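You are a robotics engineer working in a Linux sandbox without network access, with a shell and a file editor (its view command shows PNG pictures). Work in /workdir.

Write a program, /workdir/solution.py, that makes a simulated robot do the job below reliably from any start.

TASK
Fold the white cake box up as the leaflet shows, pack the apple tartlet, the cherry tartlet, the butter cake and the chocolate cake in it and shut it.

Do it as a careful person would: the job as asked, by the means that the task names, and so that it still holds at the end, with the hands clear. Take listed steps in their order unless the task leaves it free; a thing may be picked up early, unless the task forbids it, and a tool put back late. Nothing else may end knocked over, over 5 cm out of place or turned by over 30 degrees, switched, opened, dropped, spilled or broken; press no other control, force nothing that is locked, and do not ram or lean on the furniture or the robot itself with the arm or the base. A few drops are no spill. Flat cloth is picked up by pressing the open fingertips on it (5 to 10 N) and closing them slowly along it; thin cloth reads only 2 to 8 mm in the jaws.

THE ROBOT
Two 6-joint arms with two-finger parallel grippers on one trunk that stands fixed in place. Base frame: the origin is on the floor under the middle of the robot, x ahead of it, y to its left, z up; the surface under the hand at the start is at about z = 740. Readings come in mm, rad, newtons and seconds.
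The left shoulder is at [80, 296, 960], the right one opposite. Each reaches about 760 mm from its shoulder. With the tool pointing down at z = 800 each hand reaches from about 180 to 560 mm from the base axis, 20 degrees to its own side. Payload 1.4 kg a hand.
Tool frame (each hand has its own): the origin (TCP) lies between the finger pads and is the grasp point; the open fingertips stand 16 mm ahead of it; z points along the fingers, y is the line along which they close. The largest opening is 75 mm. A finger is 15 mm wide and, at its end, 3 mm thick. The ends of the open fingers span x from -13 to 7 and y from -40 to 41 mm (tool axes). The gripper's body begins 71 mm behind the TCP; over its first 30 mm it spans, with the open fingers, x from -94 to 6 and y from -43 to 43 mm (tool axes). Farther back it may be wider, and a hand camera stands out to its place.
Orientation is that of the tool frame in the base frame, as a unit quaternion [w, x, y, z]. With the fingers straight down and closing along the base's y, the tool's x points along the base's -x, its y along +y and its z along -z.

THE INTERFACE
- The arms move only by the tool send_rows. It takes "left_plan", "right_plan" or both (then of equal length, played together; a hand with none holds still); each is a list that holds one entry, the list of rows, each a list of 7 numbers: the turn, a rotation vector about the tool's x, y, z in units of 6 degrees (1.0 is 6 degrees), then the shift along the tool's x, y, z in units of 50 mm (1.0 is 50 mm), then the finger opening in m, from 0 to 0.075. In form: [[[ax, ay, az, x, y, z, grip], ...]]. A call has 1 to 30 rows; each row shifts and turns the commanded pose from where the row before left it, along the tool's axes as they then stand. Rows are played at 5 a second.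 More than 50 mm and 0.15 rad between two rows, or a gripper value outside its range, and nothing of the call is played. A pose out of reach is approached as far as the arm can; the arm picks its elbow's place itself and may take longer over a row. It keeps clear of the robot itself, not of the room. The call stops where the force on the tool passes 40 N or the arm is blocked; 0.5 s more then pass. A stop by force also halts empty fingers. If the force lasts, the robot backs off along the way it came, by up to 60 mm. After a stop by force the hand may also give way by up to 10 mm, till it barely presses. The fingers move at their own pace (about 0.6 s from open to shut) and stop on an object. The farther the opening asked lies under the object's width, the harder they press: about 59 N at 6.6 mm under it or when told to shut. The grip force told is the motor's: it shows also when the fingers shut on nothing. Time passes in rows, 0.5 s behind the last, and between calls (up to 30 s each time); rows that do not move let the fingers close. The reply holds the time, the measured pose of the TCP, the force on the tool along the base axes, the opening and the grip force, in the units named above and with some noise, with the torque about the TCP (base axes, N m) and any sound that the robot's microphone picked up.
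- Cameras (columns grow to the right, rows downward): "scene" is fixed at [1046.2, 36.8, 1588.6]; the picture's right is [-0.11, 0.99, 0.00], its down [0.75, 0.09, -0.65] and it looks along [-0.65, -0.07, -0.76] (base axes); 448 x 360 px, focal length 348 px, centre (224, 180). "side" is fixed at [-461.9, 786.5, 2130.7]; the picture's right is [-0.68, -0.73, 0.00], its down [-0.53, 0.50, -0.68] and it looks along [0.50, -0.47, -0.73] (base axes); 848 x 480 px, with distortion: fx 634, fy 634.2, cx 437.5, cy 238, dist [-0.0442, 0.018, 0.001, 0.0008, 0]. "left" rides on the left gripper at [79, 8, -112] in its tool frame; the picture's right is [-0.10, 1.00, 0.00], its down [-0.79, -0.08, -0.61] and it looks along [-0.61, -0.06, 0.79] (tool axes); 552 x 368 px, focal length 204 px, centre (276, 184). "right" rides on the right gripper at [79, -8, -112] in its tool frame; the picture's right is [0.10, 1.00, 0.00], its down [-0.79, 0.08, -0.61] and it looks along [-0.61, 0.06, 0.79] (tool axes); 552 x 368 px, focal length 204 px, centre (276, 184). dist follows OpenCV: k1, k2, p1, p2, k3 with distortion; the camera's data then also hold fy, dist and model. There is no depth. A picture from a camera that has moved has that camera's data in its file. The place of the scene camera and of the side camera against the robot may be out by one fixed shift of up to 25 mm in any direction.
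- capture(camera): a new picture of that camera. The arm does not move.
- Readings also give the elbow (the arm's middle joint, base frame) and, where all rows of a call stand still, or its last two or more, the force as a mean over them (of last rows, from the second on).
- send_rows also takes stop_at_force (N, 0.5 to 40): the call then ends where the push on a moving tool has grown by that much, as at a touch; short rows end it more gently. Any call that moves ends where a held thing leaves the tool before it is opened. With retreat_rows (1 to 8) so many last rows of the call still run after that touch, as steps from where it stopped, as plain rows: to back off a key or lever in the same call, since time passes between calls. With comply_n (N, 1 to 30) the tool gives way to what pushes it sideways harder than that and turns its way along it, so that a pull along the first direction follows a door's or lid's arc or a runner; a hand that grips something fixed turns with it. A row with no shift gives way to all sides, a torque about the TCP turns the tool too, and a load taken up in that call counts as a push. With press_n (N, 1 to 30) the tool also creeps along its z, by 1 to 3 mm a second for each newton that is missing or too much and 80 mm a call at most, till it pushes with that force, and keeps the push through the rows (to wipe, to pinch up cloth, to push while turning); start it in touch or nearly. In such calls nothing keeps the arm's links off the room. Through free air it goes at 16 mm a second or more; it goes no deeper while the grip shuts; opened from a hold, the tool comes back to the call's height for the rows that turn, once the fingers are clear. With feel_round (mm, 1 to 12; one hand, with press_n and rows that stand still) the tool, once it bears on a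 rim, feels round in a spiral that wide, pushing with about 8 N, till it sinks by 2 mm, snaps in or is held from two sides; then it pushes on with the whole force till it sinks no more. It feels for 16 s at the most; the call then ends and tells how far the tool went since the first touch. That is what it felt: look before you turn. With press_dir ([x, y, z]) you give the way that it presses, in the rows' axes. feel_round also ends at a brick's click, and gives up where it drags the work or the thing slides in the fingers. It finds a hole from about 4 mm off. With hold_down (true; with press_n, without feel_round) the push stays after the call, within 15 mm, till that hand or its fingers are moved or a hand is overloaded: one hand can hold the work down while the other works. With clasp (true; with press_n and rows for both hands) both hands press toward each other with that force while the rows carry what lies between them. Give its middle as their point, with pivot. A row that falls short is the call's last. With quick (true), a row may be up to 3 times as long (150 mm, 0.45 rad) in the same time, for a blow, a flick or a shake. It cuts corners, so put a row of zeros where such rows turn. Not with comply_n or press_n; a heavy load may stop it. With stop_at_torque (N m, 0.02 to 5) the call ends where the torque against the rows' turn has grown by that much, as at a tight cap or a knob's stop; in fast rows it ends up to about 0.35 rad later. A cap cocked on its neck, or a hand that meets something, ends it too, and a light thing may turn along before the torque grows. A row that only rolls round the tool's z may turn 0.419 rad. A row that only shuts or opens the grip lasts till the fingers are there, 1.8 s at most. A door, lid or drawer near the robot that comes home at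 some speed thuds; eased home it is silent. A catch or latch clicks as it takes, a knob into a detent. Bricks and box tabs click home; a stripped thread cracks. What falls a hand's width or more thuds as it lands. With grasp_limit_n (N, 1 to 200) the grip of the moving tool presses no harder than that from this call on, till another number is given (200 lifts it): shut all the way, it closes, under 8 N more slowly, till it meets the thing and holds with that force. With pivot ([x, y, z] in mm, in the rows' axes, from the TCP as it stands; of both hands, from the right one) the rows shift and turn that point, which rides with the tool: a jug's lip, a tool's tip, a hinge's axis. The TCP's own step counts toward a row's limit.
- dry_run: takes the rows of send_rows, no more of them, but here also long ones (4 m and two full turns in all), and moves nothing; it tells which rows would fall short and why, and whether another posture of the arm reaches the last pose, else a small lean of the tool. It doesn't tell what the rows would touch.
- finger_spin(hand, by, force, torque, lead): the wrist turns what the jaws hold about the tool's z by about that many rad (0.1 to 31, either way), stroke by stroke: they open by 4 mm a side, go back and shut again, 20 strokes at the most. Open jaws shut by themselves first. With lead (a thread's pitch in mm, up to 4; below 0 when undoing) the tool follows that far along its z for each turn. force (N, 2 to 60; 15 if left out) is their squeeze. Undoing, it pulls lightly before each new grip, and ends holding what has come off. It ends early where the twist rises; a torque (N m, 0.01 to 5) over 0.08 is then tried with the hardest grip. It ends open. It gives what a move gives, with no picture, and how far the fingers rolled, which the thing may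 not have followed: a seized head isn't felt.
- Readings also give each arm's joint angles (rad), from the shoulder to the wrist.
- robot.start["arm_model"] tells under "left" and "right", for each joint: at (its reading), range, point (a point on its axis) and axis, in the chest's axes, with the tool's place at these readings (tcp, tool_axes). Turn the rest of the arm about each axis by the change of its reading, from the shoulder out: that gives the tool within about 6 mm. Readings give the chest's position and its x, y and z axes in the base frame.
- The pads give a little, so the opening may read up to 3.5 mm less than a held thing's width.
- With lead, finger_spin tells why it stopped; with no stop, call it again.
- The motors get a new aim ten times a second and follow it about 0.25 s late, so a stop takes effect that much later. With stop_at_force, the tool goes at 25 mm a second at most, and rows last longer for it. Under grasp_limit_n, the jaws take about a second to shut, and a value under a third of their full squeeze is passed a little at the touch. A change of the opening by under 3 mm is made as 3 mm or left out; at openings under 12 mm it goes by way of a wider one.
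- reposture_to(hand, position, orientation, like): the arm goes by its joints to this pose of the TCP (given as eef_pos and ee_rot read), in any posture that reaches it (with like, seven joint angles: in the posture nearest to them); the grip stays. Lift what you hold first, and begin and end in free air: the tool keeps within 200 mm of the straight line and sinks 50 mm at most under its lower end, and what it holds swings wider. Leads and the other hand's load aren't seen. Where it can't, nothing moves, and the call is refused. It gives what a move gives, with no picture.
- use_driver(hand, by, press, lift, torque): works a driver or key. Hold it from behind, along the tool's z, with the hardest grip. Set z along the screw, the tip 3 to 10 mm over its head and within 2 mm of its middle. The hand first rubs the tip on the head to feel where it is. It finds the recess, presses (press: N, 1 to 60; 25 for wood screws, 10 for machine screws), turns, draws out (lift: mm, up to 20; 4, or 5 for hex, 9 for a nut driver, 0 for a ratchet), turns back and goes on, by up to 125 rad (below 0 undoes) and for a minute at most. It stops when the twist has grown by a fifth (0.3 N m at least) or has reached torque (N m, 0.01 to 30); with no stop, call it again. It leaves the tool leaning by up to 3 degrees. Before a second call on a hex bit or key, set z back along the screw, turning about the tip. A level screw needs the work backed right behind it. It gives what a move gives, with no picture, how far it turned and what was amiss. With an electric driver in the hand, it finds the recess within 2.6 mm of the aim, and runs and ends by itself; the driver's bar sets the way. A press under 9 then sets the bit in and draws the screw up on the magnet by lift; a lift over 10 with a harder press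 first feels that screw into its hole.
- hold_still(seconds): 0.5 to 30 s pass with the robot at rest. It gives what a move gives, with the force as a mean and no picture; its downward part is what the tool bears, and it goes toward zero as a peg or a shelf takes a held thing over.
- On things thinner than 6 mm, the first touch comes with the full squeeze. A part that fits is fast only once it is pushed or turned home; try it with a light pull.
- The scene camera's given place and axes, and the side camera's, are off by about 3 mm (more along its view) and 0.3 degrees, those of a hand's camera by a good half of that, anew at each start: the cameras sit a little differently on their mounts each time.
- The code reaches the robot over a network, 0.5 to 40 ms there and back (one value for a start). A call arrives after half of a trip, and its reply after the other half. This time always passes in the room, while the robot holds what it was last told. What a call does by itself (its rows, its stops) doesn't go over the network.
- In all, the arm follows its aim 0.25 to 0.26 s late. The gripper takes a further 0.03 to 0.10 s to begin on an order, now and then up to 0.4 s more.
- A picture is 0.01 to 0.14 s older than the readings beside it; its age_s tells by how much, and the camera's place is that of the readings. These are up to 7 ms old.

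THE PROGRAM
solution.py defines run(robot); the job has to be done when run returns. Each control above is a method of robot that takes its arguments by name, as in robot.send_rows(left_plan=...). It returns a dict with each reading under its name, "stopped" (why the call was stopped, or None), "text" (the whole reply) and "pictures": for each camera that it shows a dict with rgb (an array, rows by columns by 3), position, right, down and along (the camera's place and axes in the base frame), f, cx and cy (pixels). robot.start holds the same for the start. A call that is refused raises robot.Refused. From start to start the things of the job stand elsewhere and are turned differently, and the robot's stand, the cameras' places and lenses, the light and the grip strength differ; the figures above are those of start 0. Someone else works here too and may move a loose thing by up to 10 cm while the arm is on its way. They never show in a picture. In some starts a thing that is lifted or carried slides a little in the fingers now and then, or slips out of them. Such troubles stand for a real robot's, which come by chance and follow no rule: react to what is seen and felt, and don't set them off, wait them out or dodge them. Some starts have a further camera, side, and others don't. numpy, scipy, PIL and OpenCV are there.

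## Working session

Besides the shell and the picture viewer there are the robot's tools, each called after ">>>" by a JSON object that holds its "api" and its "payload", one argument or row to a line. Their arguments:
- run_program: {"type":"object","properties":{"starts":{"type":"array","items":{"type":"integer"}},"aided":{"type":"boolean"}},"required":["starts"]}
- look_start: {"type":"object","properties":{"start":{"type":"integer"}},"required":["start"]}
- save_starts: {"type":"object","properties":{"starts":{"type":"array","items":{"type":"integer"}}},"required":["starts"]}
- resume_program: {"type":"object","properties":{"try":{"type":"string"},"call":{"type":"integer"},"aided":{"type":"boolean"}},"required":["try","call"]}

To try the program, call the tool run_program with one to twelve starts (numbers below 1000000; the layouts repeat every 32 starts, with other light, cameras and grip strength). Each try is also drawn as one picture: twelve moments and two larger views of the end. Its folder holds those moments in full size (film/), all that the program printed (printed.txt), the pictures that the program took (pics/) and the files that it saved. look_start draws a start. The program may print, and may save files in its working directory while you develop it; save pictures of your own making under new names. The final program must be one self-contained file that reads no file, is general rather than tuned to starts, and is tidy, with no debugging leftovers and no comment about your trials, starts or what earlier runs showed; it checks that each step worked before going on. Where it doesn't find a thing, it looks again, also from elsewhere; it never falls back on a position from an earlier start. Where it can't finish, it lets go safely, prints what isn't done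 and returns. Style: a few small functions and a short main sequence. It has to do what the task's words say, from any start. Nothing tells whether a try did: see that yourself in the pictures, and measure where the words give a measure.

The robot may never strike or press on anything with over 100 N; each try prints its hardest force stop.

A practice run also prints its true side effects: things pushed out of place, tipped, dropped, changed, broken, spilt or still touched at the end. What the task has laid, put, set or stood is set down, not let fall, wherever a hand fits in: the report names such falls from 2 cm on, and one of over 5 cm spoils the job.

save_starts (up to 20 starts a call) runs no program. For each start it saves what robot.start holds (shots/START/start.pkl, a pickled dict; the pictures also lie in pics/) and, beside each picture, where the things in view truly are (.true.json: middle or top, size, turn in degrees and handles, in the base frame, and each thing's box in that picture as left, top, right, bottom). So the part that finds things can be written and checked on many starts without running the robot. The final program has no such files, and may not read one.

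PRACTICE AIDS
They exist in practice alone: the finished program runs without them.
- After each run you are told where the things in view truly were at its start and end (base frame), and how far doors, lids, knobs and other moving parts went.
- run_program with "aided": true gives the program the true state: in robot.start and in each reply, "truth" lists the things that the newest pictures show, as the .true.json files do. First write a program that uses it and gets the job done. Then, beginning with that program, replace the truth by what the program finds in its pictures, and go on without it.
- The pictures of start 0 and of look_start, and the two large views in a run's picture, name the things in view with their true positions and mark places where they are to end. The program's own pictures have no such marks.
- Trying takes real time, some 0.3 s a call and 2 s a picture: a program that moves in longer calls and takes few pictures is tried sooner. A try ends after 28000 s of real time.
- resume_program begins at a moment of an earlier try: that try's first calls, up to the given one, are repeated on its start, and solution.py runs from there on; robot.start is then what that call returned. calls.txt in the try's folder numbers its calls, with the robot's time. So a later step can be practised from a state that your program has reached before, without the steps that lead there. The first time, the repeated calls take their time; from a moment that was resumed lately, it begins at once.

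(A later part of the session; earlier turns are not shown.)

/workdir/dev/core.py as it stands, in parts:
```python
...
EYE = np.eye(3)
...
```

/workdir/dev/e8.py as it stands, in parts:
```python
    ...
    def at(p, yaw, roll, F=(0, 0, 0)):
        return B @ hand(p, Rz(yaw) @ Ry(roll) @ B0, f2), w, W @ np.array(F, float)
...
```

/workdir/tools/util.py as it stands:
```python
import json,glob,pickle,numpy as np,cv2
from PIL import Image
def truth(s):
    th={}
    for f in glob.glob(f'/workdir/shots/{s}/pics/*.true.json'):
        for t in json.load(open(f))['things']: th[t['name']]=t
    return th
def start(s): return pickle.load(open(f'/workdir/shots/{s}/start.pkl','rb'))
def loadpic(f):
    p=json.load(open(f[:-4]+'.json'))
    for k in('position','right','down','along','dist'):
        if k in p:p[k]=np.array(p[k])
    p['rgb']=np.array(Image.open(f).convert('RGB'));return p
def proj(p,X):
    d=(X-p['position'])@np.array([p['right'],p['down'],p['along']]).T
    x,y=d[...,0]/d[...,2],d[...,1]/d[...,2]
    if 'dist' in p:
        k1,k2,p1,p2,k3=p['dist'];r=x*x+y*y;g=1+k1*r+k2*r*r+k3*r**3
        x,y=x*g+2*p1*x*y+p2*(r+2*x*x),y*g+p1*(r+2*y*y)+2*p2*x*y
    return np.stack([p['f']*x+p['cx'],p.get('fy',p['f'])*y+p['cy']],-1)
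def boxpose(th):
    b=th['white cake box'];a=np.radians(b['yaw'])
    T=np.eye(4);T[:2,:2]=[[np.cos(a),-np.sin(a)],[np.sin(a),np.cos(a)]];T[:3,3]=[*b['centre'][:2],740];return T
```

View /workdir/view/a.png

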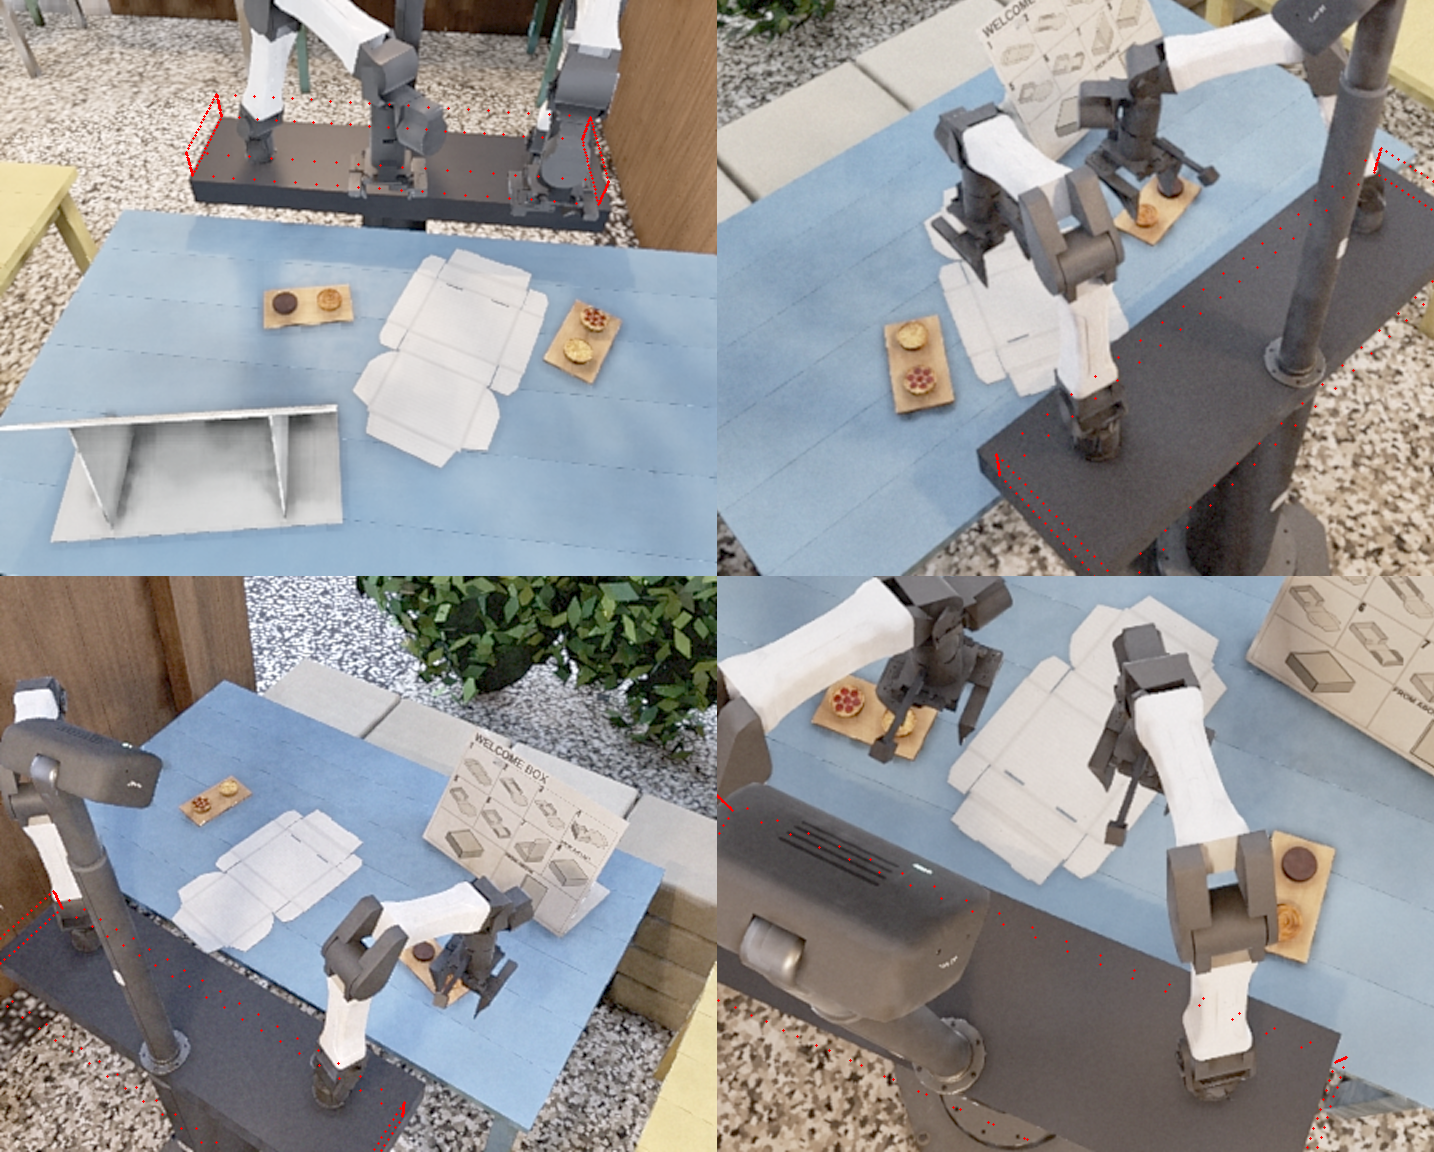

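```bash
cd /workdir && python3 - <<'E'
import sys;sys.path.insert(0,'/workdir/tools')
from util import *
from scipy.optimize import least_squares
P={k:start(k[0])['pictures'][k[1]] for k in ((0,'scene'),(0,'side'),(21,'scene'),(20,'side'))}
def f(v):
    x0,x1,y,z0,z1=v
    obs=[((0,'scene'),(x1,-y,z1),(190,179)),((0,'scene'),(x1,-y,z0),(196,201)),((0,'scene'),(x0,-y,z1),(223,118)),((0,'side'),(x1,y,z1),(580,642)),((0,'side'),(x1,y,z0),(584,662)),((21,'scene'),(x1,-y,z1),(425,507)),((20,'side'),(x1,-y,z1),(944,649))]
    return np.concatenate([proj(P[k],np.array(X))*1.6-u for k,X,u in obs])
r=least_squares(f,[-100,170,420,830,890]);print(r.x,r.fun.round(1))
E
```

```text
[-87.54388046 163.02884881 427.52650468 790.64996765 849.48736247] [ -4.1   2.9  -3.8   2.4  -4.3  -2.1   3.9  -2.1   3.3  -1.9 -10.9  10.
   6.2  -6. ]
```

```bash
cd /workdir
mkdir -p src && cat > src/a_geo.py <<'E'
import itertools

import cv2
import numpy as np

# Lengths are in mm, angles in degrees (joints: rad), forces in N. Poses are 4 x 4 matrices.
TABLE = 740.0
X, Y, Z = EYE = np.eye(3)
DOWN = np.diag([-1.0, 1, -1])
TIP = np.array([1.0, 0, 16])


class Trouble(Exception):
    """A step did not work out."""


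def rot(v):
    return cv2.Rodrigues(np.asarray(v, float))[0]


def rotvec(R):
    return cv2.Rodrigues(np.ascontiguousarray(R))[0].ravel()


def turn(axis, degrees):
    return rot(np.radians(degrees) * np.asarray(axis, float))


def pose(p, R=EYE):
    T = np.eye(4)
    T[:3, :3], T[:3, 3] = R, p
    return T


def on_table(x, y, yaw=0):
    return pose([x, y, TABLE], turn(Z, yaw))


def swing(point, axis, degrees):
    """The motion that turns about an axis through a point."""
    R = turn(axis, degrees)
    return pose((EYE - R) @ point, R)


def inv(T):
    return pose(-T[:3, :3].T @ T[:3, 3], T[:3, :3].T)


def apply(T, points):
    return np.asarray(points) @ T[:3, :3].T + T[:3, 3]


def nudge(T, v):
    return T @ pose(v[:3], rot(np.radians(v[3:6])))


def gap(A, B):
    """The nudge that takes pose A to pose B."""
    D = inv(A) @ B
    return np.r_[D[:3, 3], np.degrees(rotvec(D[:3, :3]))]


def line(A, B, step=15.0, angle=5.0):
    d = gap(A, B)
    n = int(max(np.linalg.norm(d[:3]) / step, np.linalg.norm(d[3:]) / angle)) + 1
    return [nudge(A, d * (k + 1) / n) for k in range(n)]


def square(M):
    u, _, vt = np.linalg.svd(np.array(M, float))
    return u @ vt


def unit(v):
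    return np.asarray(v, float) / np.linalg.norm(v)


def wrap(degrees):
    return (degrees + 180) % 360 - 180


def tool_at(place, R, tip=TIP):
    """The tool's pose with orientation R and its point tip at the place given."""
    return pose(np.asarray(place, float) - R @ tip, R)


def backed(T, by):
    return T @ pose([0, 0, -by])


def block(T, low, high):
    """An obstacle: the cuboid between two corners in the frame T."""
    low, high = np.array(low, float), np.array(high, float)
    return np.c_[inv(T @ pose((low + high) / 2))[:3], (high - low) / 2]


def room(balls, blocks):
    """Least distance between balls (x, y, z, radius) and blocks."""
    blocks = np.asarray(blocks)
    d = np.abs(blocks[:, :, :3] @ balls[:, :3].T + blocks[:, :, 3:4]) - blocks[:, :, 4:]
    return (np.linalg.norm(np.maximum(d, 0), axis=1) + np.minimum(d.max(1), 0) - balls[:, 3]).min()


def apart(a, b):
    """Least distance between two sets of balls."""
    return (np.linalg.norm(a[:, None, :3] - b[:, :3], axis=2) - a[:, 3:] - b[:, 3]).min()


E
cat > src/b_box.py <<'E'
# The blank in its own frame: origin under the middle of the floor, x to the right side, y to the lid.
def mirrored(half):
    return half + [(-x, y) for x, y in half[::-1]]


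def blank():
    """Each panel's parent, a point and the axis of its crease, and its outline."""
    panels = {
        'floor': (None, None, None, mirrored([(86.5, -74), (86.5, 74)])),
        'front': ('floor', -74 * Y, -X, mirrored([(86.5, -121), (86.5, -74)])),
        'top': ('front', -121 * Y, -X, mirrored([(83.5, -128), (83.5, -121)])),
        'inner': ('top', -128 * Y, -X, mirrored([(30, -171.5), (31, -174.5), (64, -174.5), (65, -171.5), (81.3, -171.5), (83.7, -128)])),
        'back': ('floor', 74 * Y, X, mirrored([(86.5, 74), (86.5, 120.7)])),
        'lid': ('back', 120.7 * Y, X, mirrored([(83, 120.7), (83, 259)])),
        'flap': ('lid', 259 * Y, X, mirrored([(77.5, 259), (66, 297.5)])),
    }
    for hand, s in SIGN.items():
        side = hand + ' side'
        for name, parent, point, axis, outline in (
            (side, 'floor', s * 86.5 * X, -s * Y, [(86.5, -70.7), (134, -70.7), (134, 70.7), (86.5, 70.7)]),
            (hand + ' front ear', side, -70.7 * Y, -X, [(88.5, -129.5), (122, -129.5), (132, -111), (132, -70.7), (88.5, -70.7)]),
            (hand + ' back ear', side, 70.7 * Y, X, [(89, 70.7), (132, 70.7), (132, 105), (122, 124), (89, 124)]),
            (hand + ' wing', 'lid', s * 82 * X, -s * Y, [(82, 124.5), (98, 133.5), (111, 150), (121.5, 170), (121.5, 237), (82, 252)]),
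        ):
            panels[name] = parent, point, axis, [(s * x, y) for x, y in outline][::s]
    return panels


SIGN = {'right': 1, 'left': -1}
PANELS = blank()
SLOTS = [[(s * 47.5 + a, -67 + b) for a, b in ((-18.3, -2.2), (-18.3, 2.2), (18.3, 2.2), (18.3, -2.2))] for s in (1, -1)]
SKIN = 1.5


def panel_poses(box, angles):
    poses = {'floor': box @ pose(SKIN * Z)}
    for name, (parent, point, axis, _) in PANELS.items():
        if parent:
            poses[name] = poses[parent] @ swing(point, axis, angles.get(name, 0))
    return poses


def panel_blocks(box, angles):
    return {name: block(T, [*np.min(PANELS[name][3], 0), -SKIN], [*np.max(PANELS[name][3], 0), SKIN])
            for name, T in panel_poses(box, angles).items()}


E
cat > src/c_arm.py <<'E'
def finger_balls():
    balls = []
    for h, thick in ((1, 2.2), (8, 3.7), (16, 5.4), (25, 7.3), (35, 9.5), (47, 15), (60, 23), (72, 28)):
        for x in np.linspace(6 - thick / 2, min(-4 - h, 30 - 1.6 * h) + thick / 2, 2 + h // 14):
            balls += [(x, s * thick / 2, 16 - h, thick / 2) for s in (1, -1)]
    return np.array(balls)


FINGERS = finger_balls()
HAND = np.array([(79, 0, -112, 24), (42, 0, -115, 12), (12, 0, -115, 12), (-44, 0, -110, 32), (-44, 0, -140, 32)]
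                + [(x, y, -82, 17) for x in (-78, -44, -10) for y in (-28, 0, 28)], float)
STAND = [block(np.eye(4), (-90, -430, 790), (165, 430, 851)), block(np.eye(4), (-120, -80, 0), (60, 80, 1600))]


class Arm:
    """One arm: its kinematics, how far it truly is from its readings, and the rows that steer it."""

    # The unknown errors: joint offsets, sag per N m, play of the wrist, gain of two joints, base pose,
    # camera mount, and what is left over at a single picture.
    SPREAD = np.r_[1, 1.5, 1.5, 2.5, 2.5, 4, 0.07, 0.1, 0.3, 0.4, 0.3, 1.0, 0.5, 4, 4, 4, 0.6, 1, 0.3, np.repeat([1.7, 0.2, 0.9, 0.2], 3)]
    TYPICAL = np.r_[np.zeros(6), 0.03, 0.05, 0.5, 0.5, 0.25, np.zeros(20)]
    STIFFNESS = np.array([80, 80, 80, 10, 10, 10])
    MASS = np.array([0, 1.5, 1.0, 0.47, 0.37, 0.55])
    FRICTION = np.radians([0.18, 0.7, 0.5, 0.33, 0.38, 0.42])
    DROOP = np.radians([0, 0.3, -0.3, 0, 0, 0])

    def __init__(self, start, name):
        model = start['arm_model'][name]
        self.name = name
        self.used = [i for i, a in enumerate(model['axis']) if np.any(a)]
        chest = pose(start['chest position'], square(start['chest axes']).T)
        self.at, self.range, point, axis = (np.array(model[k], float)[self.used] for k in ('at', 'range', 'point', 'axis'))
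        self.point, self.axis = apply(chest, point), np.array([chest[:3, :3] @ unit(a) for a in axis])
        self.point[4] = self.point[5] + self.axis[5] * (self.axis[5] @ (self.point[4] - self.point[5]))
        self.tool = chest @ pose(model['tcp'], square(model['tool_axes']).T)
        self.errors = self.TYPICAL.copy()
        self.hear(start)
        self.rebase()
        self.grip = self.width

    def chain(self, q):
        """The tool's pose as it is read, and the joints' places and axes."""
        R, p, points, axes = EYE, np.zeros(3), np.zeros((6, 3)), np.zeros((6, 3))
        for i in range(6):
            points[i], axes[i] = R @ self.point[i] + p, R @ self.axis[i]
            R = R @ rot(self.axis[i] * (q[i] - self.at[i]))
            p = points[i] - R @ self.point[i]
        return pose(p, R) @ self.tool, points, axes

    def solve(self, T):
        """The joint angles for a pose, not checked against their ranges."""
        across, bend, roll = self.axis[[1, 4, 5]]
        out = np.cross(across, Z)
        flat = lambda v: complex(v @ out, v[2])
        M = T @ inv(self.tool)
        wrist = apply(M, self.point[4]) - self.point[0]
        yaw = np.angle(complex(wrist @ out, wrist @ across))
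        R = rot(-yaw * Z) @ M[:3, :3]
        tilt = np.arccos(np.clip(R @ roll @ across, -1, 1)) - np.arccos(roll @ across)
        tilt *= -np.sign(np.cross(bend, roll) @ across)
        pitch = np.angle(flat(rot(tilt * bend) @ roll) / flat(R @ roll))
        rest = rot(-tilt * bend) @ rot(-pitch * across) @ R
        spin = np.arctan2(np.cross(bend, rest @ bend) @ roll, bend @ rest @ bend)
        shoulder, upper, fore, last = (flat(v) for v in np.diff(self.point[:5], axis=0))
        reach = flat(rot(-yaw * Z) @ wrist) - shoulder - last * np.exp(-1j * pitch)
        elbow = np.arccos(np.clip((abs(reach) ** 2 - abs(upper) ** 2 - abs(fore) ** 2) / (2 * abs(upper * fore)), -1, 1))
        fold = elbow + np.angle(fore / upper)
        lift = np.angle((upper + fore * np.exp(-1j * fold)) / reach)
        return np.radians(wrap(np.degrees(self.at + [yaw, lift, fold, pitch - lift - fold, tilt, spin])))

    def slack(self, q):
        """Degrees left to the nearest joint limit or to a stretched elbow."""
        return np.degrees(min((q - self.range[:, 0]).min(), (self.range[:, 1] - q).min(), q[2] - 0.45))

    def bend(self, q, x):
        """How far the joints truly are from their readings q, given the errors x."""
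        T, points, axes = self.chain(q)
        middles = np.r_[(points[:-1] + points[1:]) / 2, [apply(T, [-40, 0, -100])]]
        arms = np.cumsum((self.MASS[:, None] * middles)[::-1], 0)[::-1] - np.cumsum(self.MASS[::-1])[::-1, None] * points
        load = 9.81e-3 * (arms[:, 0] * axes[:, 1] - arms[:, 1] * axes[:, 0])
        d = x[:6].copy()
        d[1:5] += x[6:10] * load[1:5]
        d[3] += x[10] * np.tanh(load[3] / 0.05)
        d[[0, 4]] += x[11:13] * (q[[0, 4]] - [0.5, 1.57])
        return np.radians(d)

    def base(self, x):
        return nudge(pose(self.point[0]), x[13:19]) @ pose(-self.point[0])

    def true(self, q=None, x=None):
        """Where the tool truly is at the readings q."""
        q, x = self.q if q is None else q, self.errors if x is None else x
        return nudge(self.base(x) @ self.chain(q + self.bend(q, x))[0], x[25:31])

    def joints(self, T):
        """The readings at which the tool truly is at T."""
        x = self.errors
        real = self.solve(inv(self.base(x)) @ T @ inv(nudge(np.eye(4), x[25:31])))
        return real - self.bend(real, x)

    def balls(self, q, width, T=None):
        """The fingers, and the rest of the arm, as balls."""
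        T, points = self.true(q) if T is None else T, self.chain(q)[1]
        fingers = FINGERS[:, :3] + np.sign(FINGERS[:, 1:2]) * Y * width / 2
        links = np.r_[points[4:5], np.linspace(points[3], points[2], 6), np.linspace(points[2], points[1], 6)[1:]]
        return (np.c_[apply(T, fingers), FINGERS[:, 3]],
                np.r_[np.c_[apply(T, HAND[:, :3]), HAND[:, 3]], np.c_[links, np.full(len(links), 40)]])

    def hear(self, reply):
        w, *v = reply[self.name + '_ee_rot']
        self.read = pose(reply[self.name + '_eef_pos'], rot(2 * np.arctan2(np.linalg.norm(v), w) * unit(v)))
        self.q = (np.array(reply[self.name + '_joint angles'])[self.used] + self.solve(self.read)) / 2
        self.width, self.force = reply[self.name + '_width'], np.array(reply[self.name + '_force'])

    def rebase(self):
        self.sent, self.aim, self.lead = self.read, self.q, np.zeros(6)

    def row(self, q, grip, push):
        """The row that takes the joints to q. It leads them by what friction holds back and by what makes the tips push as asked."""
        T, points, axes = self.chain(q)
        give = np.cross(axes, apply(T, TIP) - points) @ push / 1000 / self.STIFFNESS
        self.lead = np.clip(self.lead + (q - self.aim) / 0.006, -1, 1)
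        self.aim, self.grip = q, grip
        d = gap(self.sent, self.chain(np.clip(q + self.lead * self.FRICTION - self.DROOP + give, *self.range.T))[0])
        d /= max(1, np.linalg.norm(d[:3]) / 49, np.linalg.norm(d[3:]) / 8.5)
        self.sent = nudge(self.sent, d)
        return [*map(float, d[3:] / 6), *map(float, d[:3] / 50), float(np.clip(grip, 0, 75) / 1000)]


E
cat src/a_geo.py src/b_box.py src/c_arm.py > /tmp/t.py; cat >> /tmp/t.py <<'E'
import pickle,time
np.set_printoptions(precision=2,suppress=True)
for s in (20,3,9):
  st=pickle.load(open(f'/workdir/shots/{s}/start.pkl','rb'))
  for n in SIGN:
    A=Arm(st,n); rng=np.random.default_rng(0); e=[]
    for k in range(300):
        q=rng.uniform([-1.2,0,.5,-1.4,.2,-2],[1.2,1.3,2.2,1.4,2.9,2]); T,p,_=A.chain(q)
        if np.linalg.norm((p[4]-p[0])[:2])<100 or (p[4]-p[0])@np.cross(_[1],Z)<0: continue
        q2=A.solve(T); e.append([np.degrees(np.abs(q2-q).max()),*np.abs(gap(T,A.chain(q2)[0]))])
    print(s,n,np.max(e,0),np.median(e,0))
t=time.time()
for k in range(200): q=A.joints(T); b=A.balls(q,30,T)
print((time.time()-t)/200,len(b[0]),len(b[1]))
print(st['arm_model']['left'])
E
python3 /tmp/t.py
```

```text
20 right [0.01 0.02 0.02 0.02 0.   0.   0.  ] [0.   0.01 0.01 0.01 0.   0.   0.  ]
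20 left [ 189.82 1144.32 1069.14 1261.4   172.98  169.43  166.73] [ 64.21 184.18 172.58 190.42  27.12  28.42  24.49]
3 right [0.02 0.03 0.03 0.03 0.   0.   0.  ] [0.   0.02 0.01 0.02 0.   0.   0.  ]
3 left [ 223.64 1256.12 1131.57 1418.06  169.45  170.76  165.52] [ 78.31 197.95 204.63 168.32  26.73  31.58  25.05]
9 right [0.02 0.03 0.03 0.03 0.   0.   0.  ] [0.   0.01 0.01 0.02 0.   0.   0.  ]
9 left [ 177.7  1055.9  1001.67 1186.44  164.06  171.27  155.57] [ 66.93 176.15 159.99 176.11  25.24  27.16  23.25]
0.0004793238639831543 64 26
{'at': [0.35971, 0.34715, 0.0, 1.51983, 1.26693, 1.57813, 0.35849], 'range': [[-2.58309, 3.01942], [-1.53589, 2.05949], [0.0, 0.0], [0.03491, 3.05433], [-1.53589, 1.53589], [0.03491, 3.10669], [-2.05949, 2.05949]], 'point': [[60.0, 300.0, -40.9], [78.7, 292.9, 0.0], [78.7, 292.9, 0.0], [162.8, 261.3, 248.3], [398.5, 172.6, 234.1], [436.0, 158.6, 160.5], [399.4, 172.6, 124.9]], 'axis': [[0.0, 0.0, -1.0], [0.3521, 0.936, 0.0], [0.0, 0.0, 0.0], [0.3521, 0.936, 0.0], [0.3521, 0.936, 0.0], [0.9359, -0.3521, 0.0078], [-0.0099, -0.0041, 0.9999]], 'slides': [False, False, False, False, False, False, False], 'tcp': [356.7, 173.2, -6.6], 'tool_axes': [[-1.0, 0.0013, -0.0099], [0.0013, 1.0, 0.0041], [0.0099, 0.0041, -0.9999]]}
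```

```bash
cd /workdir && sed -i 's/self.at + \[yaw, lift/self.at + [yaw * self.axis[0, 2], lift/' src/c_arm.py && (cat src/a_geo.py src/b_box.py src/c_arm.py; sed -n '/^import pickle,time/,$p' /tmp/t.py | head -n -1) > /tmp/t2.py && python3 /tmp/t2.py; cat dev/e4.py | head -30
```

```text
20 right [0.01 0.02 0.02 0.02 0.   0.   0.  ] [0.   0.01 0.01 0.01 0.   0.   0.  ]
20 left [0. 0. 0. 0. 0. 0. 0.] [0. 0. 0. 0. 0. 0. 0.]
3 right [0.02 0.03 0.03 0.03 0.   0.   0.  ] [0.   0.02 0.01 0.02 0.   0.   0.  ]
3 left [0.02 0.03 0.03 0.03 0.   0.   0.  ] [0.   0.02 0.01 0.02 0.   0.   0.  ]
9 right [0.02 0.03 0.03 0.03 0.   0.   0.  ] [0.   0.01 0.01 0.02 0.   0.   0.  ]
9 left [0. 0. 0. 0. 0. 0. 0.] [0. 0. 0. 0. 0. 0. 0.]
0.00046722054481506347 64 26
def run(robot):
    rig = Rig(Count(robot))
    c, yaw, _ = true_box(robot.start['truth'])
    rig.place = np.array([c[0], c[1], yaw])
    L, R = rig.arms
    B0 = Rz(90) @ DOWN
    for p, Rm in (([-60, -40, 130], Rz(0) @ B0), ([-40, 20, 90], Rz(-60) @ Ry(-10) @ B0), ([-60, 0, 60], Rz(-100) @ B0), ([-100, -30, 40], B0)):
        T = rig.box @ hand(p, Rm)
        rig.go(L, T); rig.look(L, reaches=(24, 16, 10, 6, 4, 3))
    rig.go(L, rig.box @ hand([-130, -110, 130], Rz(-60) @ Rx(0) @ B0))
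    for p, Rm in (([60, -40, 130], Rz(0) @ B0), ([60, 20, 90], Rz(60) @ Ry(10) @ B0), ([80, 0, 60], Rz(100) @ B0), ([110, 0, 25], B0)):
        T = rig.box @ hand(p, Rm)
        rig.go(R, T); rig.look(R, reaches=(24, 16, 10, 6, 4, 3))
    save(rig, 'cal')
    def at(x, z, roll, w):
        return rig.box @ hand([x, 0, z], Ry(-roll) @ B0, [1, w / 2, 16]), w
    f1 = lambda: np.array([1, R.width / 2, 16])
    def both(tag):
        show(rig, R, tag, f1()); print('      f2', apply(inv(rig.box) @ R.true(), f1() * [1, -1, 1]))
    rig.go(R, *at(74, 10, -2.5, 75), step=4); both('above')
    rig.go(R, *at(74, -14, -2.5, 75), step=4); both('down')
    rig.play({R: [at(74, -14, -2.5, w) for w in (70, 65, 60, 55, 55, 55)]}, grasp_limit_n=5); both('closed'); tell(rig, cam='right')
    for roll, w in ((3, 54), (8, 50), (14, 42), (20, 30), (25, 18), (30, 6), (35, 0)):
        rig.go(R, *at(74, -14, roll, w), turn=2, step=4); both((roll, w)); tell(rig, cam='right')
    rig.go(R, *at(74, -5, 0, 40), turn=3, step=6); both('open'); tell(rig, cam='right')
    rig.go(R, *at(74, 70, 0, 50), step=10); tell(rig, cam='scene')
    rig.robot.hold_still(seconds=10); tell(rig, cam='left')
```

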